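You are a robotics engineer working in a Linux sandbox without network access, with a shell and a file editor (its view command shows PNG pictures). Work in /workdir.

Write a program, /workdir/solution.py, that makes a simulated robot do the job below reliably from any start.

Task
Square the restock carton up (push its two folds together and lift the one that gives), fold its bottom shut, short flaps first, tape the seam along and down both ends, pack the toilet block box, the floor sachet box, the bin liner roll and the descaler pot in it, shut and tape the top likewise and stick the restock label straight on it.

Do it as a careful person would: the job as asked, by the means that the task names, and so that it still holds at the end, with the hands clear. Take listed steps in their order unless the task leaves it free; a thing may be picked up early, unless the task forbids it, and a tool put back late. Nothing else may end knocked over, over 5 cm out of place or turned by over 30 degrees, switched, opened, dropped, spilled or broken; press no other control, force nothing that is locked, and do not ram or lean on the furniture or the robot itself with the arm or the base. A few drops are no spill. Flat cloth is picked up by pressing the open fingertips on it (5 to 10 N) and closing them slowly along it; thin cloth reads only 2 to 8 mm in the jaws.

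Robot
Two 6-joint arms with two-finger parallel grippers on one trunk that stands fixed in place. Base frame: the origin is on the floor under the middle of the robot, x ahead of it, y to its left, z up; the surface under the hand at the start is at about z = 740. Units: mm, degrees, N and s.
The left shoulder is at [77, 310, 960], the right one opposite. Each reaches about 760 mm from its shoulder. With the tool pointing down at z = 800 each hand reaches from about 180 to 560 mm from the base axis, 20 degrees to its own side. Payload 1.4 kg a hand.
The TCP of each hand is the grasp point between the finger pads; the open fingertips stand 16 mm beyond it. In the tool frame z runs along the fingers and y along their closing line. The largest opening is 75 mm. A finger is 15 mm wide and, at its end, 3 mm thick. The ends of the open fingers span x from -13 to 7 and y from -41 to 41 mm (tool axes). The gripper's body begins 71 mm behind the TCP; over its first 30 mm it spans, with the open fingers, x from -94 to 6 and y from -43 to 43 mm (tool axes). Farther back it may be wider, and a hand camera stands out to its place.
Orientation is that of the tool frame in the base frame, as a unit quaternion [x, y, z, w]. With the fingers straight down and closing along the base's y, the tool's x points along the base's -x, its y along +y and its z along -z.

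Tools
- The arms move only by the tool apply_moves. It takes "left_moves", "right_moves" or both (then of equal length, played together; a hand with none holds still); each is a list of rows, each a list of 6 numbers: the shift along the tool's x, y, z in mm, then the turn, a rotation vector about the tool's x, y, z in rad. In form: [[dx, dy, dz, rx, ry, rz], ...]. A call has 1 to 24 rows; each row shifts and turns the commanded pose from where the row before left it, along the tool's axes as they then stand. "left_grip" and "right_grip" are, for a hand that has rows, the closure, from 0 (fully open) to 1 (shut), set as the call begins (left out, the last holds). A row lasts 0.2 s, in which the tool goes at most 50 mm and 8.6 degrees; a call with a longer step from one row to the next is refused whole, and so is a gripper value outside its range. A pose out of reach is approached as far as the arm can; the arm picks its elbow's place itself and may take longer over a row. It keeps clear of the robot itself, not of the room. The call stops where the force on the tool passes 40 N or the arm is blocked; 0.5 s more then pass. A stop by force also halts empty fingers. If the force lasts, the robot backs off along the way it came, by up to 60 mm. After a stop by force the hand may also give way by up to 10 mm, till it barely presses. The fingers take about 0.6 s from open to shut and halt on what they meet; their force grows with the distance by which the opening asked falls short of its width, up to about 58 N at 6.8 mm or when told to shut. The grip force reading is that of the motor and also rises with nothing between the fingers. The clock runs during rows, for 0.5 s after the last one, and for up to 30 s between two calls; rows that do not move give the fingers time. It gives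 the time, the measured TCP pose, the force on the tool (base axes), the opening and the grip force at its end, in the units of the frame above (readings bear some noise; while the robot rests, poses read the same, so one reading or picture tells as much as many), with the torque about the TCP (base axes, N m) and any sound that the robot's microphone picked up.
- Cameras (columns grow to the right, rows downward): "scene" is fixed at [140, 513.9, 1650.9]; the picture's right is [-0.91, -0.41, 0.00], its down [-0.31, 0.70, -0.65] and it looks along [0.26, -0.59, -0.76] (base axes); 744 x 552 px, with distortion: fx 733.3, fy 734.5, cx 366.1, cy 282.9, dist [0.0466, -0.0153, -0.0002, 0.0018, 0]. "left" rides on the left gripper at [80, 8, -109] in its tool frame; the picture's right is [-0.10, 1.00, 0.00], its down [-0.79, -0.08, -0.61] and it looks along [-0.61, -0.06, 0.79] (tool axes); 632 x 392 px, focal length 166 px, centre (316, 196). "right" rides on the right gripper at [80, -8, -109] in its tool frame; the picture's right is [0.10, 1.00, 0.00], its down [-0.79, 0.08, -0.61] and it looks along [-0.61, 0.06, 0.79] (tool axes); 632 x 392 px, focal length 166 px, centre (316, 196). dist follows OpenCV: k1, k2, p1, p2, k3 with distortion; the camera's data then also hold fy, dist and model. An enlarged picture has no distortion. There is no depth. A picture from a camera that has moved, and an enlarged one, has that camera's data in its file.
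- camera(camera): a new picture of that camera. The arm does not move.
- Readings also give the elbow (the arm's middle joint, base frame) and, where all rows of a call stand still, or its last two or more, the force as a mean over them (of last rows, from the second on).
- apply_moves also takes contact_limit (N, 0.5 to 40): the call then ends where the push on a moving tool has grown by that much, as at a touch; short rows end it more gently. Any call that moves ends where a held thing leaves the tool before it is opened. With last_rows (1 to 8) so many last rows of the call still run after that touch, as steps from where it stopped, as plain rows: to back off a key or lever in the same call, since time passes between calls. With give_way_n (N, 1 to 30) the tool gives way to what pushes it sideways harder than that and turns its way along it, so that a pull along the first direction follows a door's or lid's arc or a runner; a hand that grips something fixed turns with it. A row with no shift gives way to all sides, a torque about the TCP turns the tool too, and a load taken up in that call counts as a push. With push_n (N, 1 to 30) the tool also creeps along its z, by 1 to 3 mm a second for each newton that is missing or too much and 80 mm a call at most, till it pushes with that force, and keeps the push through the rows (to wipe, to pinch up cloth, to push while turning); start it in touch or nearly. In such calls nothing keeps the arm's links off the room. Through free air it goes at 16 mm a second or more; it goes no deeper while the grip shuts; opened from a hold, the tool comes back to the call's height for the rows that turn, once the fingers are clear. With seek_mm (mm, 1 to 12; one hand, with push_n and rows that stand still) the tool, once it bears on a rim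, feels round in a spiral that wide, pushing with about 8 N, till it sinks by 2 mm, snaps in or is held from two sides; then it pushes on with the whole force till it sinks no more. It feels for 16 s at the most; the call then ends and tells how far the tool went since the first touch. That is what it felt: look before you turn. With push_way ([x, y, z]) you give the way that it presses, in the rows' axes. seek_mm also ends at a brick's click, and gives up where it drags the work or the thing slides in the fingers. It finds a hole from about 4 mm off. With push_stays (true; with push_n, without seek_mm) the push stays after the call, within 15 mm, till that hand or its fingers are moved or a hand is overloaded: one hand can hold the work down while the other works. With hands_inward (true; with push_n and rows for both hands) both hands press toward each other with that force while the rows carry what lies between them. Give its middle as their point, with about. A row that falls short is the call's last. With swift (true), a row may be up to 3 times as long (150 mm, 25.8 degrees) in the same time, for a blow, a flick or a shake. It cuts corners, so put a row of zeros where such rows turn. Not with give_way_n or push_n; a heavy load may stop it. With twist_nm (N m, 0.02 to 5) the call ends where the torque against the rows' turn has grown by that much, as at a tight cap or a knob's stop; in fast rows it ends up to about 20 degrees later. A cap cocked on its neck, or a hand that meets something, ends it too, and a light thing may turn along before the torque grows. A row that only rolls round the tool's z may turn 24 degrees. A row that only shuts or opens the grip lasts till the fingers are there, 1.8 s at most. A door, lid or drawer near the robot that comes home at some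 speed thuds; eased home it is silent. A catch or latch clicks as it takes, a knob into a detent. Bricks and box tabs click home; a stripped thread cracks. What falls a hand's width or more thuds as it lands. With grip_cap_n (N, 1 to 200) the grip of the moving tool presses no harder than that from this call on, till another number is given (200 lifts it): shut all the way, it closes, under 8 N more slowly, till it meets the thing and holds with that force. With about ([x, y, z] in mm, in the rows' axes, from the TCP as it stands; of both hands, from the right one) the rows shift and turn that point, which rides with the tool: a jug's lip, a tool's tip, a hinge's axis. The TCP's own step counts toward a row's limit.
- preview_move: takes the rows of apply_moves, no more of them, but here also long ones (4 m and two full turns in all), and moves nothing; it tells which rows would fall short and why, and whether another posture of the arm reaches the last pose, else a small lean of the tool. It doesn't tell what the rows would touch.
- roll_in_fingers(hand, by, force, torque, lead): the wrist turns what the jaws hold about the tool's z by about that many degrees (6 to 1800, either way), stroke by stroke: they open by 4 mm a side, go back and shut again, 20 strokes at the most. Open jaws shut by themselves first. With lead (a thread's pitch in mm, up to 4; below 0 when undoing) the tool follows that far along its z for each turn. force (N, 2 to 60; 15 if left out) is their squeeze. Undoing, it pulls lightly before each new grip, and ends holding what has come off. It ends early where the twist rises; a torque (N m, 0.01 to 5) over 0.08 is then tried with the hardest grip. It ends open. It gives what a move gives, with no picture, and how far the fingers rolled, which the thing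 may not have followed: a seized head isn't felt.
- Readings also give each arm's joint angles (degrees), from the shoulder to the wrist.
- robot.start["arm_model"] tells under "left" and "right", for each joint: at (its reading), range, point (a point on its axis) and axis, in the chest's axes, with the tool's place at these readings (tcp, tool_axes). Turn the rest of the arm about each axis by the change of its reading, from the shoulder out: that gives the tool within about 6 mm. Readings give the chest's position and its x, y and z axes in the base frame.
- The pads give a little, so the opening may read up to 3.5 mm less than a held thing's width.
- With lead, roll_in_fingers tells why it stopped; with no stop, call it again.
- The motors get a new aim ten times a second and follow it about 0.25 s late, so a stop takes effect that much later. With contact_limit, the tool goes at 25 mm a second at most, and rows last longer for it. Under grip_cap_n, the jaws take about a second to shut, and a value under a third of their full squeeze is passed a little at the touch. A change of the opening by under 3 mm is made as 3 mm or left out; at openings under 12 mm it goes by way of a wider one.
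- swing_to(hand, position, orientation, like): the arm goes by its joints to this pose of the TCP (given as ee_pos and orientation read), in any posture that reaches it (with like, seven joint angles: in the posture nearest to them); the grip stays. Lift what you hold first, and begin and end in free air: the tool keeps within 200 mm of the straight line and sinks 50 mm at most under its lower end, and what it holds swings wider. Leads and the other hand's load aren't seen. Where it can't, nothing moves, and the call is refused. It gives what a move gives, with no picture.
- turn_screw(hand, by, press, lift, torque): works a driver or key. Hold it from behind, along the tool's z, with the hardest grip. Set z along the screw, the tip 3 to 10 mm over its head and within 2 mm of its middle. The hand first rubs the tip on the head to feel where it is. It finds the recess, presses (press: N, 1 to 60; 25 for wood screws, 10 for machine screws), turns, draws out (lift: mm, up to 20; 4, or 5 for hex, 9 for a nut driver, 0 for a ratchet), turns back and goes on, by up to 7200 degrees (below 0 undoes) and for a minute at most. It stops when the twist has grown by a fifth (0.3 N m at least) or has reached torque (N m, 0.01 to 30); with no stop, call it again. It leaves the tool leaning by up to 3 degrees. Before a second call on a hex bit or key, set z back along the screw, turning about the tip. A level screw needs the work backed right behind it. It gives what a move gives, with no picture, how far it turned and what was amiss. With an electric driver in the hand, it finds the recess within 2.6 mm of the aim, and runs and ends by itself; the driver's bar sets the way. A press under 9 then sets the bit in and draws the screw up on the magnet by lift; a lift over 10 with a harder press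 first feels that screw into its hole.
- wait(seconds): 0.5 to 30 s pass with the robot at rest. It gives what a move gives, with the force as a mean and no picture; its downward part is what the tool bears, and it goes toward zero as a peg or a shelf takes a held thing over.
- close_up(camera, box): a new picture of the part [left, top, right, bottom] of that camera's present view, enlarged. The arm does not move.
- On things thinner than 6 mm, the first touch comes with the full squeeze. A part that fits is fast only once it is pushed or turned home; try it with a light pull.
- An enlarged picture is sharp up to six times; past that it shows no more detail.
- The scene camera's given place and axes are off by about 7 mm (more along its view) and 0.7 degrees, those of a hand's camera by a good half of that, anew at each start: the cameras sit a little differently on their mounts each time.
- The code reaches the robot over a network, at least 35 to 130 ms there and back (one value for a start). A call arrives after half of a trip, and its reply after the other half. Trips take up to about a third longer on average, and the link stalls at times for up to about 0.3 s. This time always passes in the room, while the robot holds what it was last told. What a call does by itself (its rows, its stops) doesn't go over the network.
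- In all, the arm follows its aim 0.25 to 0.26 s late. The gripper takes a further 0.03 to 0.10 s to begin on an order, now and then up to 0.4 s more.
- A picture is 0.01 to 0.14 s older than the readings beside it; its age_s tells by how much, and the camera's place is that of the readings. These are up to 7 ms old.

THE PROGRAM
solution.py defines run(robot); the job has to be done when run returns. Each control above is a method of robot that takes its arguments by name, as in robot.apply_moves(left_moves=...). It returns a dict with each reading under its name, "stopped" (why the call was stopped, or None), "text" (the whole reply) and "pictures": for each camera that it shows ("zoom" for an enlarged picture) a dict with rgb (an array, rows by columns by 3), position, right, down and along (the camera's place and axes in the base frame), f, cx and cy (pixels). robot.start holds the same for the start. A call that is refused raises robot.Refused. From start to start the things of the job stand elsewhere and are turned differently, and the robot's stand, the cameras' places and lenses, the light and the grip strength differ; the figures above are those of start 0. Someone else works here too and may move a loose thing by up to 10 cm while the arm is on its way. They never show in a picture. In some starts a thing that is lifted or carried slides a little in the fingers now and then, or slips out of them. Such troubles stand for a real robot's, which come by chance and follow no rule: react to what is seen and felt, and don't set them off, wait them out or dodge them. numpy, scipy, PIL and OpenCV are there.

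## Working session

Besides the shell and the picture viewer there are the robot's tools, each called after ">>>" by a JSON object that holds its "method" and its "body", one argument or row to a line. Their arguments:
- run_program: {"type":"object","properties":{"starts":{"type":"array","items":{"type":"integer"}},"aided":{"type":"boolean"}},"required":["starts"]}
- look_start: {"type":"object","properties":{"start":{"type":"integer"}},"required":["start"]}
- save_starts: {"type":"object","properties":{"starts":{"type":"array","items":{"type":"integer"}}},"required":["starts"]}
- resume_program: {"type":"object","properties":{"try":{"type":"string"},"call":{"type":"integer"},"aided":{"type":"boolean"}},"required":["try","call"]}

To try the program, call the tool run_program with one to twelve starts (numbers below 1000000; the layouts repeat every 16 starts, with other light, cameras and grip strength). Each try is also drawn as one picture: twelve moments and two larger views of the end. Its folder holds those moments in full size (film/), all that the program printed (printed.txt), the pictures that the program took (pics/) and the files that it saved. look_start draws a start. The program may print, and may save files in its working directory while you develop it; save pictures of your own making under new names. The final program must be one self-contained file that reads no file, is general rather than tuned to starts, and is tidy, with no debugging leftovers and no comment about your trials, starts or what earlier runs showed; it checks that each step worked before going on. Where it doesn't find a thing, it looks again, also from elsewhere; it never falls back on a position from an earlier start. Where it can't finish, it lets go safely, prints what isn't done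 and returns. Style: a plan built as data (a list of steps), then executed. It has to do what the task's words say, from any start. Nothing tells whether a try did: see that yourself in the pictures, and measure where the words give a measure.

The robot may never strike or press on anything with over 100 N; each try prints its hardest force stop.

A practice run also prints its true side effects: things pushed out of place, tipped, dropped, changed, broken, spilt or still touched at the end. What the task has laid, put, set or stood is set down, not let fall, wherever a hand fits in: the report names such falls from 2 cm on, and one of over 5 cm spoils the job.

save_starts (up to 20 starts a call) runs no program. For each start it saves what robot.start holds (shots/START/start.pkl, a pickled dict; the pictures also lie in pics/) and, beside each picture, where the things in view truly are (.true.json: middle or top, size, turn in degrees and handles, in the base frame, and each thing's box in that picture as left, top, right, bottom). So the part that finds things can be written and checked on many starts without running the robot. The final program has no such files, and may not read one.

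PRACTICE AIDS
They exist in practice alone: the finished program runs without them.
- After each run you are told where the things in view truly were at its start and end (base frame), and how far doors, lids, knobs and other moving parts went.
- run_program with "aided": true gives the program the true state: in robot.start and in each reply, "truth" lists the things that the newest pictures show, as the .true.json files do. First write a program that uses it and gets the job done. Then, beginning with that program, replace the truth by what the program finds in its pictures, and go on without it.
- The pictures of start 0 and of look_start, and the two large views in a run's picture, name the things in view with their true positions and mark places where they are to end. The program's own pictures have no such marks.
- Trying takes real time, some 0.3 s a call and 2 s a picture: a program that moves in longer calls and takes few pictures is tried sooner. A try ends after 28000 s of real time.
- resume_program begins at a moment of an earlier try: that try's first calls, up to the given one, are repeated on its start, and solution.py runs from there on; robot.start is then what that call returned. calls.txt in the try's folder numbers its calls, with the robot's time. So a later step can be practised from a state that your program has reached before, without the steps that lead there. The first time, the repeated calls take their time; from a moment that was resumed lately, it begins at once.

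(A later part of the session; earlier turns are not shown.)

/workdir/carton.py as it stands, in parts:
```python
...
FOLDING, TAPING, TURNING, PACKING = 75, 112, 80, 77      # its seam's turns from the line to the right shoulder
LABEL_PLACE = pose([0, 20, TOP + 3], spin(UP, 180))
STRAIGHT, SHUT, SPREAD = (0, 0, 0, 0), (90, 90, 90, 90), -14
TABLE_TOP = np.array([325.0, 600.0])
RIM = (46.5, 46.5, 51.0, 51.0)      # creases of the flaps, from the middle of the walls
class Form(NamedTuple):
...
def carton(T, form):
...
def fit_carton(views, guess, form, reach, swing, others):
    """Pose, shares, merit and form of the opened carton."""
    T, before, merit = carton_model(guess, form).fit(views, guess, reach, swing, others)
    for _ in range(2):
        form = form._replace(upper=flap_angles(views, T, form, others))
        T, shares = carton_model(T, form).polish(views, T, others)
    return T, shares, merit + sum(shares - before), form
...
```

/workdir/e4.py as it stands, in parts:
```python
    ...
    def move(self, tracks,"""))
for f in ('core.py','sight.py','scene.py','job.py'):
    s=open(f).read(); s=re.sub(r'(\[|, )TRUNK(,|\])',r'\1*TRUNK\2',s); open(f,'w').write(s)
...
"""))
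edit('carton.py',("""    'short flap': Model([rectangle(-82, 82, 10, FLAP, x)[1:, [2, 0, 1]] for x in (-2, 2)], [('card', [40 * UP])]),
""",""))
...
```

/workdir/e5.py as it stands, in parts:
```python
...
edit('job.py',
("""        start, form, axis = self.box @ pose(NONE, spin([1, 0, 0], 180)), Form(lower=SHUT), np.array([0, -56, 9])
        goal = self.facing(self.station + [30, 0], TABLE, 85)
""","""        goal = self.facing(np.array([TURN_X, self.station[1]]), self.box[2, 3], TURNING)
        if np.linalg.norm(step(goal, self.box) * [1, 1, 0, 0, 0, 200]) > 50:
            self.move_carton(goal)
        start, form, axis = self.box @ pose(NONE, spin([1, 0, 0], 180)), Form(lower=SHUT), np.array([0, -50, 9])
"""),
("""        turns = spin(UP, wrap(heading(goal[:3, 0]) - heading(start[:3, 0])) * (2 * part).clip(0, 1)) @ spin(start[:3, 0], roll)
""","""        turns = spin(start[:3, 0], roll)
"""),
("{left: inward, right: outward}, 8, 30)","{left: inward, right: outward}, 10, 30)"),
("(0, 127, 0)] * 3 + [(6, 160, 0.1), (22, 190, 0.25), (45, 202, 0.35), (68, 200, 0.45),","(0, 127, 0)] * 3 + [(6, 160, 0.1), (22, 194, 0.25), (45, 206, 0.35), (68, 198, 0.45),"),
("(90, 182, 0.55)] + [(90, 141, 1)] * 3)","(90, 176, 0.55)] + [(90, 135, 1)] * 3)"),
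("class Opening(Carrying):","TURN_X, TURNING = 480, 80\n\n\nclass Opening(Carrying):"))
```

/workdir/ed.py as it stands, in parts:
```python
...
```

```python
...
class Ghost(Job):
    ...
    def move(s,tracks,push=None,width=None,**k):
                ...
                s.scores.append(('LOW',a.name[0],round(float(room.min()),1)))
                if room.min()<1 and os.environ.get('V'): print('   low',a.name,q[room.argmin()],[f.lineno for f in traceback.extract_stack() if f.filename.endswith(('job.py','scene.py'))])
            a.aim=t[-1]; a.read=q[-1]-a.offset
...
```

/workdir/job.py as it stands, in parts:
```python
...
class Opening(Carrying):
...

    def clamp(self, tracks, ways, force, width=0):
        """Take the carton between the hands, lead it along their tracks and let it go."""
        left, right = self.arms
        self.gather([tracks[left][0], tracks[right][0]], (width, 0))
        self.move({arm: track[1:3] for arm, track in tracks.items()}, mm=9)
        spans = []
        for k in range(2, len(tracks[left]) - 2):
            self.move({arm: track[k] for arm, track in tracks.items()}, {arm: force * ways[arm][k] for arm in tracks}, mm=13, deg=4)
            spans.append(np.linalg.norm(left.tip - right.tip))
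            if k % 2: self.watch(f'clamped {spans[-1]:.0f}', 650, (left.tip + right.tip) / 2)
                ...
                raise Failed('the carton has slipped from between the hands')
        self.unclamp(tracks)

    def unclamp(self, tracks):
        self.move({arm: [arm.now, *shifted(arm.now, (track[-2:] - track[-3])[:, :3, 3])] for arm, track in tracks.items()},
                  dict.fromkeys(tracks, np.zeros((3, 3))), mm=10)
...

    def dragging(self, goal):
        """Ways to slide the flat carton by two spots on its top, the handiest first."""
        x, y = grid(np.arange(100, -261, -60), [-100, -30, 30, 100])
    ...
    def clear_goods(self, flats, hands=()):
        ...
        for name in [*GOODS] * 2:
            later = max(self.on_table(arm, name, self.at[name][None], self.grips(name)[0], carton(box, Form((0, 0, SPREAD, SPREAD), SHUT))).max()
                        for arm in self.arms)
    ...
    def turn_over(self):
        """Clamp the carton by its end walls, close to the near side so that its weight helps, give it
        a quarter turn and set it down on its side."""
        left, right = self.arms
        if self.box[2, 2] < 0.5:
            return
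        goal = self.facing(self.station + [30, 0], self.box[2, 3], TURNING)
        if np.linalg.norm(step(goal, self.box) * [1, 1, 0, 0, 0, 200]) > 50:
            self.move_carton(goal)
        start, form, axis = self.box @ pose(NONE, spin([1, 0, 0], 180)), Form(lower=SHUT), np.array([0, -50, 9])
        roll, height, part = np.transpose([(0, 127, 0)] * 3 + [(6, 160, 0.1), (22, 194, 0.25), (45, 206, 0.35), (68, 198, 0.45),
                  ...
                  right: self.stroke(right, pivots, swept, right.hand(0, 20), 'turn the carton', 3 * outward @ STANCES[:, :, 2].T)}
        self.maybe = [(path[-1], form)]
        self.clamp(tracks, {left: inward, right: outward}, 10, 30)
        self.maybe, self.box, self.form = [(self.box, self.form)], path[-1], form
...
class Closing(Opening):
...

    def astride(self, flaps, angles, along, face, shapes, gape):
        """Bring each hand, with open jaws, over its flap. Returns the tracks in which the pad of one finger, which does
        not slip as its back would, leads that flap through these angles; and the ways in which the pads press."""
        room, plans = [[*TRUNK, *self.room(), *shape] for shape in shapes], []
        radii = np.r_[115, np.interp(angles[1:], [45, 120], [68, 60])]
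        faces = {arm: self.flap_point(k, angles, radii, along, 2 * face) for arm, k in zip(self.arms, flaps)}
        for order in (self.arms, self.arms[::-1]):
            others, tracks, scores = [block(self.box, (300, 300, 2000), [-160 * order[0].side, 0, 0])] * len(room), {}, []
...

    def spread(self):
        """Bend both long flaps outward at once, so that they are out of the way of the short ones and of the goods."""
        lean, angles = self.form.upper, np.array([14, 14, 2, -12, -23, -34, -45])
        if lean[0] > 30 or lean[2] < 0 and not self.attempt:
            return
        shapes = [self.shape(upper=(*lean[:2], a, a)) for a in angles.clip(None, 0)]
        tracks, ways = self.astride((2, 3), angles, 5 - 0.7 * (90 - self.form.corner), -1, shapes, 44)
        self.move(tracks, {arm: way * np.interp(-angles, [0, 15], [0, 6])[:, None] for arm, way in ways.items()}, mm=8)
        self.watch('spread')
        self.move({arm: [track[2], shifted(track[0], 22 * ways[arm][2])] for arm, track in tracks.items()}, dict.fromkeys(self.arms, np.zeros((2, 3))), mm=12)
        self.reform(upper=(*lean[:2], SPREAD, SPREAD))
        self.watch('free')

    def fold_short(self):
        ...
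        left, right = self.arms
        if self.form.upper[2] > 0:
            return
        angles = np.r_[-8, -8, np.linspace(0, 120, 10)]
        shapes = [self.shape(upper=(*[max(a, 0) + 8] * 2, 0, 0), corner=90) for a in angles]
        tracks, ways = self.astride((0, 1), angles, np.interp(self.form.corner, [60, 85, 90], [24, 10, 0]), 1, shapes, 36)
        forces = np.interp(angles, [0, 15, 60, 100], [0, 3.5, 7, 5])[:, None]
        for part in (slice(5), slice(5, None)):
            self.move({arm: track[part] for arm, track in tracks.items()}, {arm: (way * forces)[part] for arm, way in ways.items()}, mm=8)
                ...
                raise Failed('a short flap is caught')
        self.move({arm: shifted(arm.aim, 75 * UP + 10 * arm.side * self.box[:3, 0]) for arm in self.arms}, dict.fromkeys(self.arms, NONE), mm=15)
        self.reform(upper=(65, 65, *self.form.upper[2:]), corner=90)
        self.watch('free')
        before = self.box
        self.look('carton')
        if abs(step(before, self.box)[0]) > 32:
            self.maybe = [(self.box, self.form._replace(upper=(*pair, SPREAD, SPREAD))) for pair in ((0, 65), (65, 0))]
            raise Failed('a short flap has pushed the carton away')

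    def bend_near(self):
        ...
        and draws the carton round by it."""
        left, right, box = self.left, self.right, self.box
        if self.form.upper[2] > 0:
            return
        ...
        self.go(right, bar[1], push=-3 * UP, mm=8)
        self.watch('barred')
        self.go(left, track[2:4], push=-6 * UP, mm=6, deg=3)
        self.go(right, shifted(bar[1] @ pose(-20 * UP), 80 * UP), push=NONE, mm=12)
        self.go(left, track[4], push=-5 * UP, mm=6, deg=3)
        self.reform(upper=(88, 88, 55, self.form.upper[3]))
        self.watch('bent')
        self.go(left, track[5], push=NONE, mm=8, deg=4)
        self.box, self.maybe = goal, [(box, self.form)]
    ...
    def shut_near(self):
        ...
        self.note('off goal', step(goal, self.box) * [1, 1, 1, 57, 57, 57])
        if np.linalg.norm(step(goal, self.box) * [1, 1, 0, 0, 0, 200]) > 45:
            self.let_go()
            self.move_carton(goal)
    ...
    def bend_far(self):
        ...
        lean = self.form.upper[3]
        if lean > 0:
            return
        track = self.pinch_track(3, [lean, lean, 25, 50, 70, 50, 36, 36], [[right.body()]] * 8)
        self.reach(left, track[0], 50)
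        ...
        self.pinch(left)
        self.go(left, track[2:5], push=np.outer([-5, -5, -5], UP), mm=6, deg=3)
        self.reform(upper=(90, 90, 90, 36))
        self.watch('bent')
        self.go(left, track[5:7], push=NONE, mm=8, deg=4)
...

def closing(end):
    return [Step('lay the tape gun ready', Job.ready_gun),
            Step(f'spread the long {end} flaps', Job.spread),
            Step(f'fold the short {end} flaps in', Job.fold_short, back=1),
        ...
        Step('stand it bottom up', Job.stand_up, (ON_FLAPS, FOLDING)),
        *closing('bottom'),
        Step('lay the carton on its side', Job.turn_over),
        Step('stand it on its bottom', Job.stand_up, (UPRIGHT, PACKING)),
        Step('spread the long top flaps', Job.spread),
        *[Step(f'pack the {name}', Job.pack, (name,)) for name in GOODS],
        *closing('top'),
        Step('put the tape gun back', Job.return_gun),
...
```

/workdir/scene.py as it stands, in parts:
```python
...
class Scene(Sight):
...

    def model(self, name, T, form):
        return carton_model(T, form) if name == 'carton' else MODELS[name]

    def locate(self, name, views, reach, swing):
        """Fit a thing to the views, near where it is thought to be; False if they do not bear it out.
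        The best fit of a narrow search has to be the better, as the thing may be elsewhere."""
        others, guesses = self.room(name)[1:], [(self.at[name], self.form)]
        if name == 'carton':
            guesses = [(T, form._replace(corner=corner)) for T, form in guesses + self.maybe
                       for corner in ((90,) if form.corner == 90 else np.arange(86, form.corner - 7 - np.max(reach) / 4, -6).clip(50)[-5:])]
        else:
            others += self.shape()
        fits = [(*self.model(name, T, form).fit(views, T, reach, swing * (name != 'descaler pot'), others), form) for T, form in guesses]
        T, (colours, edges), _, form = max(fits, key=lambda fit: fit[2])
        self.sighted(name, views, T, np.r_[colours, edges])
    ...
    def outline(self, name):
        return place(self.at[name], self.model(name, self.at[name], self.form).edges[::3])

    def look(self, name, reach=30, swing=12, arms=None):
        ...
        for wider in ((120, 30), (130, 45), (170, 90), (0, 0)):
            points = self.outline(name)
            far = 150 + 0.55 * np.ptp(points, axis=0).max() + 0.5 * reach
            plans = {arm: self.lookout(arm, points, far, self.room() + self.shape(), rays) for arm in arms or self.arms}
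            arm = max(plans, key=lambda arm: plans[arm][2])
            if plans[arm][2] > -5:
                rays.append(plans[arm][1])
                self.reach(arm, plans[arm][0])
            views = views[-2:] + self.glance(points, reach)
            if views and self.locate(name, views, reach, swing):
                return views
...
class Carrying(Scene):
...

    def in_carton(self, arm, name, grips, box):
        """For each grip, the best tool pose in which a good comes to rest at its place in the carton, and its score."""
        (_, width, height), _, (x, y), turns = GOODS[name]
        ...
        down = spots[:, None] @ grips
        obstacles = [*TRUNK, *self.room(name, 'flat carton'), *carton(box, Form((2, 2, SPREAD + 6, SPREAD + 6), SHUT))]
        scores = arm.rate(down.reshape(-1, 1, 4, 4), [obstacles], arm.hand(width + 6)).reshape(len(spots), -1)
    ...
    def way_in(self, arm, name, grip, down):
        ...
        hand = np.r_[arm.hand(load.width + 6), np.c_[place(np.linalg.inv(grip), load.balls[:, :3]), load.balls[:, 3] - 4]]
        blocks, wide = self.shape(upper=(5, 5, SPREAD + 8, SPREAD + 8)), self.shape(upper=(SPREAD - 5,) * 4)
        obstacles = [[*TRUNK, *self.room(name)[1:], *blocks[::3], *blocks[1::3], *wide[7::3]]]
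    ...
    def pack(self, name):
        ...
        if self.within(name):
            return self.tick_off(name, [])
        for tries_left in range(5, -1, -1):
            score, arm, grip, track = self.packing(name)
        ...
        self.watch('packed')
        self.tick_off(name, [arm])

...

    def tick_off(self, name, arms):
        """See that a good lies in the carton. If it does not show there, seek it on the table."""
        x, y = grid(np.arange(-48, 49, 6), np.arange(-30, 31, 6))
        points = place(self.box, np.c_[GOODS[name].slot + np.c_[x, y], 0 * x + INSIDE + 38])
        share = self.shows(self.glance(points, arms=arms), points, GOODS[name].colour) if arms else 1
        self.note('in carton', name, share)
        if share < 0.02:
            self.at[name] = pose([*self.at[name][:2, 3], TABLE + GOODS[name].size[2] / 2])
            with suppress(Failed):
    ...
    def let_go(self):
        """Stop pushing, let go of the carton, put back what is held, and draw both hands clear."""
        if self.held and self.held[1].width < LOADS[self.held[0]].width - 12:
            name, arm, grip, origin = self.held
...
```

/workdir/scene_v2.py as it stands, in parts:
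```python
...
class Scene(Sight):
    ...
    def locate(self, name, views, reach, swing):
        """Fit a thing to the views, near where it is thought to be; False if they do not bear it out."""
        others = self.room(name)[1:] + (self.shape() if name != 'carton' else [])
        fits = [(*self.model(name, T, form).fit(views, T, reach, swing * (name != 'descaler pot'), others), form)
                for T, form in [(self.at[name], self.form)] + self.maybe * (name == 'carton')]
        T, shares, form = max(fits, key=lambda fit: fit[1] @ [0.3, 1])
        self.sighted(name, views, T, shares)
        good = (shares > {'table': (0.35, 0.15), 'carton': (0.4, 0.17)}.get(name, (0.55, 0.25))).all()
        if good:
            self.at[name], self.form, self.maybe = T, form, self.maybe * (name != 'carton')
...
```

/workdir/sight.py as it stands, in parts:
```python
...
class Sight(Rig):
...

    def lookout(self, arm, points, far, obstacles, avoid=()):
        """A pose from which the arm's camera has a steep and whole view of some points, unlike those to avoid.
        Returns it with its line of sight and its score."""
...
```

```bash
cd /workdir && cp job.py job_v6b.py && cp scene.py scene_v4b.py && cp sight.py sight_v4.py && cp carton.py carton_v4.py && cat > e1.py <<'EOF'
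from ed import edit
edit('carton.py',
("""    T, before, merit = carton_model(guess, form).fit(views, guess, reach, swing, others)
    for _ in range(2):
""","""    T, before, merit = carton_model(guess, form).fit(views, guess, reach, swing, others)
    shares = before
    for _ in range(2 if guess[2, 2] > 0.5 and min(form.upper) < 85 else 0):
"""),
("STRAIGHT, SHUT, SPREAD = (0, 0, 0, 0), (90, 90, 90, 90), -14\n",
 "STRAIGHT, SHUT, SPREAD = (0, 0, 0, 0), (90, 90, 90, 90), (0, 0, -14, -14)\n"))
edit('sight.py',
("""    def lookout(self, arm, points, far, obstacles, avoid=()):
        \"\"\"A pose from which the arm's camera has a steep and whole view of some points, unlike those to avoid.
        Returns it with its line of sight and its score.\"\"\"""",
"""    def lookout(self, arm, points, far, obstacles, screens, avoid):
        \"\"\"A pose from which the arm's camera has a steep and whole view of some points, past the screens and
        unlike the views to avoid. Returns it with its line of sight and its score.\"\"\""""),
("""        sight = middle - np""","""        eyes = middle - far * rays
        seen &= ~np.transpose([hidden(point, eyes, screens) for point in points[::len(points) // 24 + 1]])
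        sight = middle - np"""))
edit('scene.py',
("""        others, guesses = self.room(name)[1:], [(self.at[name], self.form)]
        if name == 'carton':
            guesses = [(T, form._replace(corner=corner)) for T, form in guesses + self.maybe
                       for corner in ((90,) if form.corner == 90 else np.arange(86, form.corner - 7 - np.max(reach) / 4, -6).clip(50)[-5:])]
        else:
            others += self.shape()
        fits = [(*self.model(name, T, form).fit(views, T, reach, swing * (name != 'descaler pot'), others), form) for T, form in guesses]
""","""        others = self.room(name)[1:]
        if name == 'carton':
            fits = [fit_carton(views, T, form._replace(corner=corner), reach, swing, others) for T, form in [(self.box, self.form), *self.maybe]
                    for corner in ((90,) if form.corner == 90 else np.arange(86, form.corner - 7 - reach / 4, -6).clip(50)[-5:])]
        else:
            fits = [(*MODELS[name].fit(views, self.at[name], reach, swing * (name != 'descaler pot'), others + self.shape()), self.form)]
"""),
("""    def model(self, name, T, form):
        return carton_model(T, form) if name == 'carton' else MODELS[name]

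""","""    def expect(self, *uppers):
        \"\"\"Bear in mind that the carton's upper flaps may stand in any of these ways.\"\"\"
        self.maybe = [(self.box, self.form._replace(upper=upper)) for upper in uppers]

"""),
("""        return place(self.at[name], self.model(name, self.at[name], self.form).edges[::3])
""","""        return place(self.at[name], (carton_model(self.box, self.form) if name == 'carton' else MODELS[name]).edges[::3])

    def peer(self, points, margin, screens, rays, arms=None):
        \"\"\"Bring a camera to see some points along a line that is not among the rays, and add that line to them.\"\"\"
        far = max(150 + 0.55 * np.ptp(points, axis=0).max() + 0.5 * margin, 280 * (points[:, 2].min() > TABLE + 35))
        plans = {arm: self.lookout(arm, points, far, self.room() + self.shape(), screens, rays) for arm in arms or self.arms}
        arm = max(plans, key=lambda arm: plans[arm][2])
        if plans[arm][2] > -5:
            rays.append(plans[arm][1])
            self.reach(arm, plans[arm][0])
        return self.glance(points, margin)
"""),
("""            points = self.outline(name)
            far = 150 + 0.55 * np.ptp(points, axis=0).max() + 0.5 * reach
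            plans = {arm: self.lookout(arm, points, far, self.room() + self.shape(), rays) for arm in arms or self.arms}
            arm = max(plans, key=lambda arm: plans[arm][2])
            if plans[arm][2] > -5:
                rays.append(plans[arm][1])
                self.reach(arm, plans[arm][0])
            views = views[-2:] + self.glance(points, reach)
""","""            views = views[-2:] + self.peer(self.outline(name), reach, [] if name == 'carton' else self.shape(), rays, arms)
"""),
("""    def in_carton(self, arm, name, grips, box):
""","""    def opened(self, box, inward=0):
        \"\"\"The carton ready for packing, as it is or is expected to be, with its flaps this much farther in.\"\"\"
        upper = self.form.upper if self.form.lower == SHUT else np.add(SPREAD, (0, 0, 3, 3))
        return carton(box, Form(np.add(upper, inward), SHUT))

    def in_carton(self, arm, name, grips, box):
"""),
("*carton(box, Form((2, 2, SPREAD + 6, SPREAD + 6), SHUT))]","*self.opened(box, 2)]"),
("self.shape(upper=(5, 5, SPREAD + 8, SPREAD + 8)), self.shape(upper=(SPREAD - 5,) * 4)","self.opened(self.box, 4), self.opened(self.box, -4)"),
("carton(box, Form((0, 0, SPREAD, SPREAD), SHUT))","self.opened(box, -4)"),
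("""            return self.tick_off(name, [])
        for tries_left""","""            return self.tick_off(name)
        self.restore(PACKING)
        for tries_left"""),
("self.tick_off(name, [arm])","self.tick_off(name)"),
("""    def tick_off(self, name, arms):
""","""    def tick_off(self, name):
"""),
("""        share = self.shows(self.glance(points, arms=arms), points, GOODS[name].colour) if arms else 1
        self.note('in carton', name, share)
        if share < 0.02:
""","""        rays = []
        for _ in range(3):
            share = self.shows(self.peer(points, 25, self.shape(), rays), points, GOODS[name].colour)
            self.note('in carton', name, share)
            if share > 0.02:
                break
        else:
"""),
("""        if self.held and self.held[1].width""","""        self.take(self.robot.wait(seconds=1.5))
        if self.held and self.held[1].width"""),
)
edit('job.py',
("carton(box, Form((0, 0, SPREAD, SPREAD), SHUT))).max()","self.opened(box, -4)).max()"),
("""    def clamp(self, tracks, ways, force, width=0):
        \"\"\"Take the carton between the hands, lead it along their tracks and let it go.\"\"\"
        left, right = self.arms
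        self.gather([tracks[left][0], tracks[right][0]], (width, 0))
""","""    def clamp(self, tracks, ways, force, width=0):
        \"\"\"Take the carton between the hands, lead it along their tracks and let it go.\"\"\"
        left, right = self.arms
        self.gather([tracks[left][0], tracks[right][0]], (width, width))
        for arm in self.arms:
            arm.point = TIP - np.sign(tracks[arm][2, :3, 1] @ ways[arm][2]) * np.array([0, width / 2, 0])
"""),
("spans.append(np.linalg.norm(left.tip - right.tip))","spans.append(np.linalg.norm(left.working - right.working))"),
("""        self.unclamp(tracks)

    def unclamp""","""        self.unclamp(tracks)
        left.point = right.point = TIP

    def unclamp"""),
("""    def dragging(self, goal):
""","""    def astray(self, goal):
        return np.linalg.norm(step(goal, self.box) * [1, 1, 0, 0, 0, 200]) > 48

    def restore(self, turn):
        \"\"\"Slide the carton back to its station if it has strayed, and if shut flaps hold it square.\"\"\"
        goal = self.facing(self.station, self.box[2, 3], turn)
        if self.form.corner == 90 and self.astray(goal):
            self.move_carton(goal)

    def dragging(self, goal):
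"""),
("""        if np.linalg.norm(step(goal, self.box) * [1, 1, 0, 0, 0, 200]) > 50:
""","""        if self.astray(goal):
"""),
("""        if np.linalg.norm(step(goal, self.box) * [1, 1, 0, 0, 0, 200]) > 45:
""","""        if self.astray(goal):
"""),
("""    def astride(self, flaps, angles, along, face, shapes, gape):
        \"\"\"Bring each hand, with open jaws, over its flap. Returns the tracks in which the pad of one finger, which does
        not slip as its back would, leads that flap through these angles; and the ways in which the pads press.\"\"\"
        room, plans = [[*TRUNK, *self.room(), *shape] for shape in shapes], []
        radii = np.r_[115, np.interp(angles[1:], [45, 120], [68, 60])]
        faces = {arm: self.flap_point(k, angles, radii, along, 2 * face) for arm, k in zip(self.arms, flaps)}
""","""    def astride(self, faces, shapes, gape):
        \"\"\"Bring each hand, with open jaws, over its flap. Returns the tracks in which the pad of one finger, which does
        not slip as its back would, follows the points on that flap's face; and the ways in which the pads press.\"\"\"
        room, faces, plans = [[*TRUNK, *self.room(), *shape] for shape in shapes], dict(zip(self.arms, faces)), []
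"""),
("""    def spread(self):
        \"\"\"Bend both long flaps outward at once, so that they are out of the way of the short ones and of the goods.\"\"\"
        lean, angles = self.form.upper, np.array([14, 14, 2, -12, -23, -34, -45])
        if lean[0] > 30 or lean[2] < 0 and not self.attempt:
            return
        shapes = [self.shape(upper=(*lean[:2], a, a)) for a in angles.clip(None, 0)]
        tracks, ways = self.astride((2, 3), angles, 5 - 0.7 * (90 - self.form.corner), -1, shapes, 44)
        self.move(tracks, {arm: way * np.interp(-angles, [0, 15], [0, 6])[:, None] for arm, way in ways.items()}, mm=8)
        self.watch('spread')
        self.move({arm: [track[2], shifted(track[0], 22 * ways[arm][2])] for arm, track in tracks.items()}, dict.fromkeys(self.arms, np.zeros((2, 3))), mm=12)
        self.reform(upper=(*lean[:2], SPREAD, SPREAD))
        self.watch('free')
""","""    def spread(self, enough):
        \"\"\"Bend the long flaps outward, against each other, so that they are out of the way of the short ones and of
        the goods. One that leans out much farther than the other is merely held, low down, where it does not give.\"\"\"
        short, long = self.form.upper[:2], np.array(self.form.upper[2:])
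        if min(short) > 30 or max(long) < enough - 8 * self.attempt:
            return
        self.restore(PACKING)
        held = long < min(max(long) - 9, -9)
        angles = np.r_[long + np.c_[[14, 14, 2]], np.linspace(long + np.where(held, -8, -12), np.where(held, long - 8, -42), 4)]
        radii = np.r_[[[115, 115]], [np.where(held, 46, 68)] * 6]
        faces = [self.flap_point(2 + k, angles[:, k], radii[:, k], 5 - 0.7 * (90 - self.form.corner), -2) for k in (0, 1)]
        tracks, ways = self.astride(faces, [self.shape(upper=(*short, *pair)) for pair in np.minimum(angles, long)], 44)
        ends = [(-2, -21), (-21, -2), (-14, -14), (-24, -24)] if not held.any() else np.where(held, long, [[-12], [-24]])
        self.expect(*[(*short, *pair) for pair in ends])
        self.move(tracks, {arm: way * np.c_[[0, 0, 0, 4.8, 6, 6, 6]] for arm, way in ways.items()}, mm=8)
        self.watch('spread')
        self.move({arm: [track[2], shifted(track[0], 22 * ways[arm][2] + 25 * UP)] for arm, track in tracks.items()},
                  dict.fromkeys(self.arms, np.zeros((2, 3))), mm=12)
        self.form = self.maybe.pop()[1]
        self.watch('free')
        self.look('carton', 40, 12)
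        self.note('flaps', np.array(self.form.upper), self.form.corner)
"""),
("""        if self.form.upper[2] > 0:
            return
        angles = np.r_[-8, -8, np.linspace(0, 120, 10)]
        shapes = [self.shape(upper=(*[max(a, 0) + 8] * 2, 0, 0), corner=90) for a in angles]
        tracks, ways = self.astride((0, 1), angles, np.interp(self.form.corner, [60, 85, 90], [24, 10, 0]), 1, shapes, 36)
        forces = np.interp(angles, [0, 15, 60, 100], [0, 3.5, 7, 5])[:, None]
""","""        if min(self.form.upper[:2]) > 50:
            return
        self.restore(FOLDING)
        angles, long = np.r_[-8, -8, np.linspace(0, 120, 10)], self.form.upper[2:]
        radii, along = np.r_[115, np.interp(angles[1:], [45, 120], [68, 60])], np.interp(self.form.corner, [60, 85, 90], [24, 10, 0])
        shapes = [self.shape(upper=(*[max(a, 0) + 8] * 2, 0, 0), corner=90) for a in angles]
        tracks, ways = self.astride([self.flap_point(k, angles, radii, along, 2) for k in (0, 1)], shapes, 36)
        forces = np.interp(angles, [0, 15, 60, 100], [0, 3.5, 7, 5])[:, None]
        self.maybe = [(self.box, self.form._replace(upper=(68, 68, *long), corner=90))]
"""),
("""        self.move({arm: shifted(arm.aim, 75 * UP + 10 * arm.side * self.box[:3, 0]) for arm in self.arms}, dict.fromkeys(self.arms, NONE), mm=15)
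        self.reform(upper=(65, 65, *self.form.upper[2:]), corner=90)
        self.watch('free')
""","""        self.form = self.maybe.pop()[1]
        self.expect((68, 68, -2, -21), (68, 68, -21, -2))
        self.move({arm: shifted(arm.aim, 75 * UP + 10 * arm.side * self.box[:3, 0]) for arm in self.arms}, dict.fromkeys(self.arms, NONE), mm=15)
        self.watch('free')
"""),
("""        if abs(step(before, self.box)[0]) > 32:
            self.maybe = [(self.box, self.form._replace(upper=(*pair, SPREAD, SPREAD))) for pair in ((0, 65), (65, 0))]
""","""        self.note('flaps', np.array(self.form.upper))
        if abs(step(before, self.box)[0]) > 32:
            self.expect((0, 68, *long), (68, 0, *long))
"""),
("""        if self.form.upper[2] > 0:
            return
        goal = self.taping_pose()
        head""","""        if self.form.upper[2] > 35:
            return
        self.restore(FOLDING)
        goal, box = self.taping_pose(), self.box
        head"""),
("""        left, right, box = self.left, self.right, self.box
        if self.form.upper[2] > 35""","""        left, right = self.arms
        if self.form.upper[2] > 35"""),
("""        self.watch('barred')
""","""        self.watch('barred')
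        self.expect((76, 76, 22, self.form.upper[3]), (88, 88, 55, self.form.upper[3]))
"""),
("""        self.reform(upper=(88, 88, 55, self.form.upper[3]))
        self.watch('bent')
""","""        self.form = self.maybe.pop()[1]
        self.watch('bent')
"""),
("""        if lean > 0:
            return
""","""        if lean > 25:
            return
"""),
("""        self.go(left, track[2:5], push=np.outer([-5, -5, -5], UP), mm=6, deg=3)
        self.reform(upper=(90, 90, 90, 36))
""","""        self.expect((88, 88, 60, 36))
        self.go(left, track[2:5], push=np.outer([-5, -5, -5], UP), mm=6, deg=3)
        self.form, self.maybe = self.form._replace(upper=(90, 90, 90, 36)), []
"""),
("def closing(end):","def closing(end, lean):"),
("Step(f'spread the long {end} flaps', Job.spread),","Step(f'spread the long {end} flaps', Job.spread, (lean,)),"),
("*closing('bottom')","*closing('bottom', -8)"),("*closing('top')","*closing('top', 1.5)"),
("        Step('spread the long top flaps', Job.spread),\n","        *[Step('open the top flaps wide', Job.spread, (-6,))] * 2,\n"),
)
s=open('job.py').read()
a=s.index("        start, form, axis = self.box @"); b=s.index("        self.maybe = [(path[-1], form)]")
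s=s[:a]+'''        start, form, axis = self.box @ pose(NONE, spin([1, 0, 0], 180)), Form(lower=SHUT), np.array([0, -56, 9])
        roll, height, part = np.transpose([(0, 127, 0)] * 3 + [(6, 160, 0.1), (22, 194, 0.25), (45, 210, 0.35), (68, 202, 0.45),
                                                              (84, 176, 0.55)] + [(90, 141, 1)] * 3)
        spots = place(start, axis) + part[:, None] * (goal[:3, 3] - place(start, axis))
        path = pose(np.c_[spots[:, :2], TABLE + height], spin(start[:3, 0], roll) @ start[:3, :3], axis)
        tracks, ways = {}, {}
        for arm in self.arms:
            points, ways[arm] = self.beside(path, axis + [arm.side * (LONG / 2 + 2), 0, 0], [-arm.side, 0, 0])
            facing = STANCES[:, :, 1] @ ways[arm][0]
            most, k = grid([55, 68, 84], np.flatnonzero(np.abs(facing) > 0.62))
            turns = spin(start[:3, 0], np.minimum(roll, most[:, None])) @ STANCES[k, None]
            pads = TIP - np.outer(np.sign(facing[k]), [0, 37, 0])
            clear = pose(points - 14 * ways[arm], turns, pads[:, None])
            track = self.best(arm, clear, [carton(T, form) for T in path], arm.hand(74), 'turn the carton', most / 100)
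            tracks[arm] = shifted(track, 14 * ways[arm])
            self.note(ways[arm][0] @ track[0, :3, :3], np.degrees(np.linalg.norm(step(track[0], track[-1])[3:])))
'''+s[b:]
s=s.replace("self.clamp(tracks, {left: inward, right: outward}, 10, 30)","self.clamp(tracks, ways, 10, 74)")
s=s.replace('''        """Clamp the carton by its end walls, close to the near side so that its weight helps, give it
        a quarter turn and set it down on its side."""
        left, right = self.arms
''','''        """Clamp the carton's end walls with the pads of two fingers, close to the near side so that its weight
        helps, give it a quarter turn and set it down on its side."""
''')
open('job.py','w').write(s)
EOF
python3 e1.py && grep -n "SPREAD" *.py | grep -v "_v\|^e1\|^g[0-5]\|^t[0-9]\|^d[0-9]" | head; sed -i 's/^Model.fit=.*/&\nimport scene as _sc/' ghost.py; cat > g8.py <<'EOF'
from g7 import *
for L in map(int,sys.argv[2:]): upto(L,int(sys.argv[1]),True)
EOF
V=1 python3 g8.py 12 0 5 9
```

```text
carton.py:10:STRAIGHT, SHUT, SPREAD = (0, 0, 0, 0), (90, 90, 90, 90), (0, 0, -14, -14)
scene.py:305:        upper = self.form.upper if self.form.lower == SHUT else np.add(SPREAD, (0, 0, 3, 3))
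   shove both score 0.5769925117492676 [ 0.5 -0.7 -0.5] [ 0.1  0.9 -0.5]
   turn the carton left score 1.0381698608398438 room 26.0 z [ 0.8 -0.6 -0.3]
   [-0.1 -0.7  0.7] 84.00000000000004
   turn the carton right score 0.5449422200520834 room 9.0 z [ 0.7  0.7 -0.1]
   [-0.1  0.8  0.6] 68.00000000000001
   shove both score 0.578345775604248 [ 0.5 -0.7 -0.5] [-0.1  0.7 -0.7]
   turn the carton left score 1.0381698608398438 room 26.0 z [ 0.8 -0.6 -0.3]
   [-0.1 -0.7  0.7] 84.00000000000004
   turn the carton right score 0.5449422200520834 room 9.0 z [ 0.7  0.7 -0.1]
   [-0.1  0.8  0.6] 68.00000000000001
   shove both score 0.5212108294169108 [ 0.5 -0.7 -0.5] [ 0.1  0.9 -0.5]
   turn the carton left score 1.0411893526713054 room 31.0 z [ 0.8 -0.6 -0.3]
   [-0.1 -0.7  0.7] 68.00000000000003
   turn the carton right score 0.7649149894714355 room 15.0 z [ 0.7  0.7 -0.1]
   [0.1 0.8 0.6] 54.99999999999999
```

```bash
cd /workdir && python3 - <<'EOF'
from ed import edit
edit('job.py',("""(6, 160, 0.1), (22, 194, 0.25), (45, 210, 0.35), (68, 202, 0.45),
                                                              (84, 176, 0.55)]""","""(6, 160, 0.1), (22, 194, 0.2), (45, 210, 0.2), (68, 202, 0.2),
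                                                              (84, 174, 0.2)]"""))
EOF
V=1 python3 g8.py 12 0 9; cat > g9.py <<'EOF'
from g7 import *
import copy
for L in map(int,sys.argv[1:]):
    g0=upto(L,15)
    for fl in ((-14,-14),(-1,-21),(-21,-1),(-27,-27)):
        g=pickle.loads(pickle.dumps({k:v for k,v in g0.__dict__.items() if k not in('robot','take')})); h=Ghost(L); h.__dict__.update(g); g=h
        g.reform(upper=(0,0,*fl)); g.scores=[]
        try:
            for n in GOODS: g.pack(n)
        except Failed as x: print(x)
        print(L,fl,[x for x in g.scores if x[0] in('pack','carry')],flush=True)
EOF
OMP_NUM_THREADS=1 python3 g9.py 0 7 > v/g1.txt 2>&1 & OMP_NUM_THREADS=1 python3 g9.py 5 13; wait; cat v/g1.txt
```

```text
   shove both score 0.5769925117492676 [ 0.5 -0.7 -0.5] [ 0.1  0.9 -0.5]
   turn the carton left score 1.0381698608398438 room 26.0 z [ 0.8 -0.6 -0.3]
   [-0.1 -0.7  0.7] 84.00000000000004
   turn the carton right score 0.5449422200520834 room 9.0 z [ 0.7  0.7 -0.1]
   [-0.1  0.8  0.6] 68.00000000000001
   shove both score 0.5212108294169108 [ 0.5 -0.7 -0.5] [ 0.1  0.9 -0.5]
   turn the carton left score 1.0411895116170247 room 31.0 z [ 0.8 -0.6 -0.3]
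   [-0.1 -0.7  0.7] 68.00000000000003
   turn the carton right score 0.7649142742156982 room 15.0 z [ 0.7  0.7 -0.1]
   [0.1 0.8 0.6] 54.99999999999999
5 (-14, -14) [('pack', 't', 1.05), ('pack', 'f', 0.86), ('pack', 'b', 0.92), ('pack', 'd', 0.56)]
5 (-1, -21) [('pack', 't', 1.05), ('pack', 'f', 0.83), ('pack', 'b', 0.82), ('pack', 'd', 0.86)]
5 (-21, -1) [('pack', 't', 1.05), ('pack', 'f', 0.87), ('pack', 'b', 0.5), ('carry', 'd', 0.77), ('pack', 'd', 0.87)]
5 (-27, -27) [('pack', 't', 1.05), ('pack', 'f', 0.86), ('pack', 'b', 0.82), ('pack', 'd', 0.86)]
13 (-14, -14) [('pack', 't', 1.13), ('pack', 'f', 0.86), ('pack', 'b', 0.79), ('pack', 'd', 0.87)]
13 (-1, -21) [('pack', 't', 1.07), ('pack', 'f', 0.83), ('pack', 'b', 0.79), ('pack', 'd', 0.86)]
13 (-21, -1) [('pack', 't', 1.13), ('pack', 'f', 0.87), ('pack', 'b', 0.43), ('pack', 'd', 0.87)]
13 (-27, -27) [('pack', 't', 1.13), ('pack', 'f', 0.86), ('pack', 'b', 1.1), ('pack', 'd', 0.87)]
0 (-14, -14) [('pack', 't', 1.13), ('pack', 'f', 0.86), ('pack', 'b', 1.02), ('pack', 'd', 0.87)]
0 (-1, -21) [('pack', 't', 1.07), ('pack', 'f', 0.83), ('pack', 'b', 0.99), ('pack', 'd', 0.86)]
0 (-21, -1) [('pack', 't', 1.13), ('pack', 'f', 0.87), ('pack', 'b', 0.46), ('pack', 'd', 0.87)]
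0 (-27, -27) [('pack', 't', 1.13), ('pack', 'f', 0.86), ('pack', 'b', 1.1), ('pack', 'd', 0.87)]
7 (-14, -14) [('carry', 't', 0.98), ('pack', 't', 1.13), ('pack', 'f', 0.86), ('carry', 'b', 0.91), ('pack', 'b', 1.02), ('pack', 'd', 0.87)]
7 (-1, -21) [('carry', 't', 0.95), ('pack', 't', 1.07), ('pack', 'f', 0.83), ('carry', 'b', 0.87), ('pack', 'b', 0.99), ('pack', 'd', 0.86)]
7 (-21, -1) [('carry', 't', 0.98), ('pack', 't', 1.13), ('pack', 'f', 0.87), ('carry', 'b', 0.43), ('pack', 'b', 0.5), ('pack', 'd', 0.87)]
7 (-27, -27) [('carry', 't', 0.98), ('pack', 't', 1.13), ('pack', 'f', 0.86), ('carry', 'b', 0.95), ('pack', 'b', 1.1), ('pack', 'd', 0.87)]
```

```bash
cd /workdir && python3 - <<'EOF'
from ed import edit
edit('scene.py',("""    def peer(self, points, margin, screens, rays, arms=None):""","""    def peer(self, points, far, margin, screens, rays, arms=None):"""),
("""        far = max(150 + 0.55 * np.ptp(points, axis=0).max() + 0.5 * margin, 280 * (points[:, 2].min() > TABLE + 35))
""",""),
("""            views = views[-2:] + self.peer(self.outline(name), reach, [] if name == 'carton' else self.shape(), rays, arms)
""","""            points = self.outline(name)
            far = 150 + 0.55 * np.ptp(points, axis=0).max() + 0.5 * reach
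            views = views[-2:] + self.peer(points, far, reach, [] if name == 'carton' else self.shape(), rays, arms)
"""),
("self.peer(points, 25, self.shape(), rays)","self.peer(points, 310, 25, self.shape(), rays)"))
edit('carton.py',("LABEL_PLACE = pose([0, 20,","LABEL_PLACE = pose([0, 14,"))
EOF
grep -h "#####" runs/070_start0/log.txt | tail -34 | cut -c1-90 | awk 'NR%3==0'; ./gall.sh
```

```text
##### 4 lay the tape gun ready t 134.2 call 74 cpu 11 real 278
##### 7 bend the near bottom flap over them t 202.9 call 110 cpu 20 real 431
##### 10 shut the far bottom flap t 277.5 call 148 cpu 23 real 639
##### 12 lay the carton on its side t 453.6 call 237 cpu 31 real 1138
##### 15 pack the toilet block box t 514.5 call 264 cpu 35 real 1267
##### 17 pack the bin liner roll t 678.8 call 350 cpu 55 real 1614
##### 19 lay the tape gun ready t 830.2 call 432 cpu 70 real 1930
##### 22 bend the near top flap over them t 852.9 call 445 cpu 75 real 1984
##### 25 shut the far top flap t 931.8 call 484 cpu 79 real 2212
##### 28 turn the carton for the label t 1070.0 call 551 cpu 84 real 2619
##### 31 press the label down t 1135.5 call 588 cpu 88 real 2765
0 [ 440. -130.] [1] ct1.0 cb0.71 [2] squa:b1.04 [4] ct0.98 [12] shov:b0.58 turn:l1.04 turn:r0.54 [16] pt1.13 [17] pf0.86 [18] pb1.1 [19] pd0.87 [25] hold:l0.31 [28] ct1.0 [29] shov:b0.6 [30] labe:l0.86 [31] dab:r1.42 [32] dab:l1.81 dab:r2.0 35s
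1 [ 470. -130.] [1] nudg:b1.29 ct0.43 [2] squa:b1.16 [4] ct0.9 [7]  LOW2.0 [12] shov:b0.52 turn:l1.04 turn:r0.76 [16] pt1.13 [17] pf0.62 [18] cb0.94 pb1.1 [19] pd0.72 [22] astr:b0.34 [25] hold:l0.31 [28] ct1.0 [30] labe:r0.75 [31] dab:l1.91 [32] dab:l1.81 dab:r2.0 31s
2 [ 420. -130.] [1] cf0.77 [2] squa:b1.33 [4] ct0.98 [12] shov:b0.58 turn:l1.05 turn:r0.55 [16] pt1.04 [17] pf0.94 [18] cb0.94 pb0.97 [19] pd1.06 [25] hold:l0.31 [28] ct1.0 [29] shov:b0.61 [30] labe:l0.87 [31] dab:r1.98 [32] dab:l1.81 dab:r2.0 36s
3 [ 420. -130.] [1] cf0.77 [2] squa:b0.93 [4] ct1.0 [12] shov:b0.58 turn:l1.05 turn:r0.55 [16] pt1.13 [17] pf0.94 [18] cb0.95 pb1.1 [19] pd1.06 [25] hold:l0.31 [28] ct1.0 [29] shov:b0.61 [30] labe:l0.87 [31] dab:r1.98 [32] dab:l1.81 dab:r2.0 40s
4 [ 440. -130.] [1] cf0.75 [2] squa:b0.95 [4] ct0.96 [12] shov:b0.58 turn:l1.04 turn:r0.54 [16] cd0.8 ct0.97 pt1.07 [17] pf0.95 [18] cb0.94 pb1.1 [19] pd0.86 [25] hold:l0.31 [28] ct1.0 [29] shov:b0.6 [30] labe:l0.86 [31] dab:r1.42 [32] dab:l1.81 dab:r2.0 41s
5 [ 440. -130.] [1] nudg:b1.59 ct0.91 cb0.46 cd0.44 [2] squa:b1.33 [4] ct0.16 [12] shov:b0.58 turn:l1.04 turn:r0.54 [16] pt1.05 [17] pf0.86 [18] pb0.82 [19] pd0.86 [25] hold:l0.31 [28] ct0.16 [29] shov:b0.41 [30] labe:l0.01 LOW2.4 [31] dab:r1.98 [32] dab:l1.81 dab:r2.0 40s
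6 [ 470. -130.] [1] ct0.42 [2] squa:b0.52 [4] ct0.88 [7]  LOW2.0 [12] shov:b0.52 turn:l1.04 turn:r0.76 [16] ct0.95 pt1.11 [17] pf0.87 [18] cb0.95 pb1.1 [19] pd0.72 [22] astr:b0.34 [25] hold:l0.31 [28] ct1.0 [29] shov:b0.61 [30] labe:l0.87 [31] dab:r1.98 [32] dab:l1.81 dab:r2.0 37s
7 [ 440. -130.] [1] cd0.77 [2] squa:b1.06 [4] ct0.98 [12] shov:b0.58 turn:l1.04 turn:r0.54 [16] ct0.98 pt1.13 [17] pf0.86 [18] cb0.95 pb1.1 [19] pd0.87 [25] hold:l0.31 [28] ct1.0 [29] shov:b0.61 [30] labe:l0.86 [31] dab:r1.42 [32] dab:l1.81 dab:r2.0 38s
8 [ 460. -130.] [1] ct0.92 cf0.75 [2] squa:b1.03 [4] ct0.95 [12] shov:b0.51 turn:l1.04 turn:r0.73 [16] pt1.13 [17] pf0.87 [18] pb1.01 [19] pd0.86 [22] astr:b0.34 [25] hold:l0.31 [28] ct1.0 [30] labe:r0.86 [31] dab:l1.9 [32] dab:l1.81 dab:r2.0 30s
9 [ 470. -130.] [1] ct0.8 cf0.71 cd0.65 [2] squa:b0.87 [4] ct0.84 [7]  LOW2.0 [12] shov:b0.52 turn:l1.04 turn:r0.76 [16] pt1.13 [17] pf0.87 [18] cb0.95 pb1.1 [19] pd0.72 [22] astr:b0.34 [25] hold:l0.31 [28] ct1.0 [29] shov:b0.61 [30] labe:r0.86 [31] dab:l1.67 [32] dab:l1.81 dab:r2.0 34s
10 [ 420. -140.] [1] nudg:b1.56 ct0.97 cf0.73 [2] squa:b1.24 [4] ct0.94 [12] shov:b0.56 turn:l1.04 turn:r0.66 [16] pt1.13 [17] pf0.83 [18] pb1.1 [19] pd1.06 [25] hold:l0.31 [28] ct1.0 [29] shov:b0.63 [30] labe:r0.79 [31] dab:l1.67 [32] dab:l1.81 dab:r2.0 34s
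11 [ 460. -130.] [1] ct0.88 cf0.83 [2] squa:b1.13 [4] ct0.79 [12] shov:b0.51 turn:l1.04 turn:r0.73 [16] pt1.13 [17] pf0.95 [18] pb1.1 [19] pd0.85 [22] astr:b0.34 [25] hold:l0.31 [28] ct1.0 [30] labe:r0.86 [31] dab:l1.9 [32] dab:l1.81 dab:r2.0 31s
12 [ 430. -130.] [1] ct0.97 cf0.81 cb0.69 cd0.84 [2] squa:b1.01 [4] ct0.89 [12] shov:b0.58 turn:l1.04 turn:r0.6 [16] pt1.13 [17] pf0.95 [18] pb1.1 [19] pd1.08 [25] hold:l0.31 [28] ct1.0 [29] shov:b0.6 [30] labe:r0.86 [31] dab:l1.91 [32] dab:l1.91 dab:r2.0 36s
13 [ 440. -130.] [1] ct0.5 cb0.75 [2] squa:b1.12 [4] ct0.97 [12] shov:b0.58 turn:l1.04 turn:r0.54 [16] pt1.13 [17] pf0.86 [18] pb1.1 [19] pd0.87 [25] hold:l0.31 [28] ct1.0 [30] labe:r0.65 [31] dab:l1.91 [32] dab:l1.81 dab:r2.0 31s
14 [ 440. -130.] [1] ct0.94 cf0.76 [2] squa:b0.81 LOW-0.2 [12] shov:b0.58 turn:l1.04 turn:r0.27 [16] pt1.13 [17] pf0.95 [18] cb0.94 pb1.1 [19] pd0.87 [25] hold:l0.31 [29] shov:b0.61 [30] labe:l0.86 [31] dab:r1.42 [32] dab:l1.81 dab:r2.0 34s
15 [ 440. -130.] [1] ct0.57 cf0.75 cd0.76 [2] squa:b1.07 [4] ct0.93 [12] shov:b0.58 turn:l1.04 turn:r0.64 [16] pt1.05 [17] pf0.95 [18] pb1.1 [19] pd0.87 [25] hold:l0.31 [28] ct1.0 [30] labe:r0.79 [31] dab:l1.91 [32] dab:l1.81 dab:r2.0 34s
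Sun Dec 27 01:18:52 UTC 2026
```

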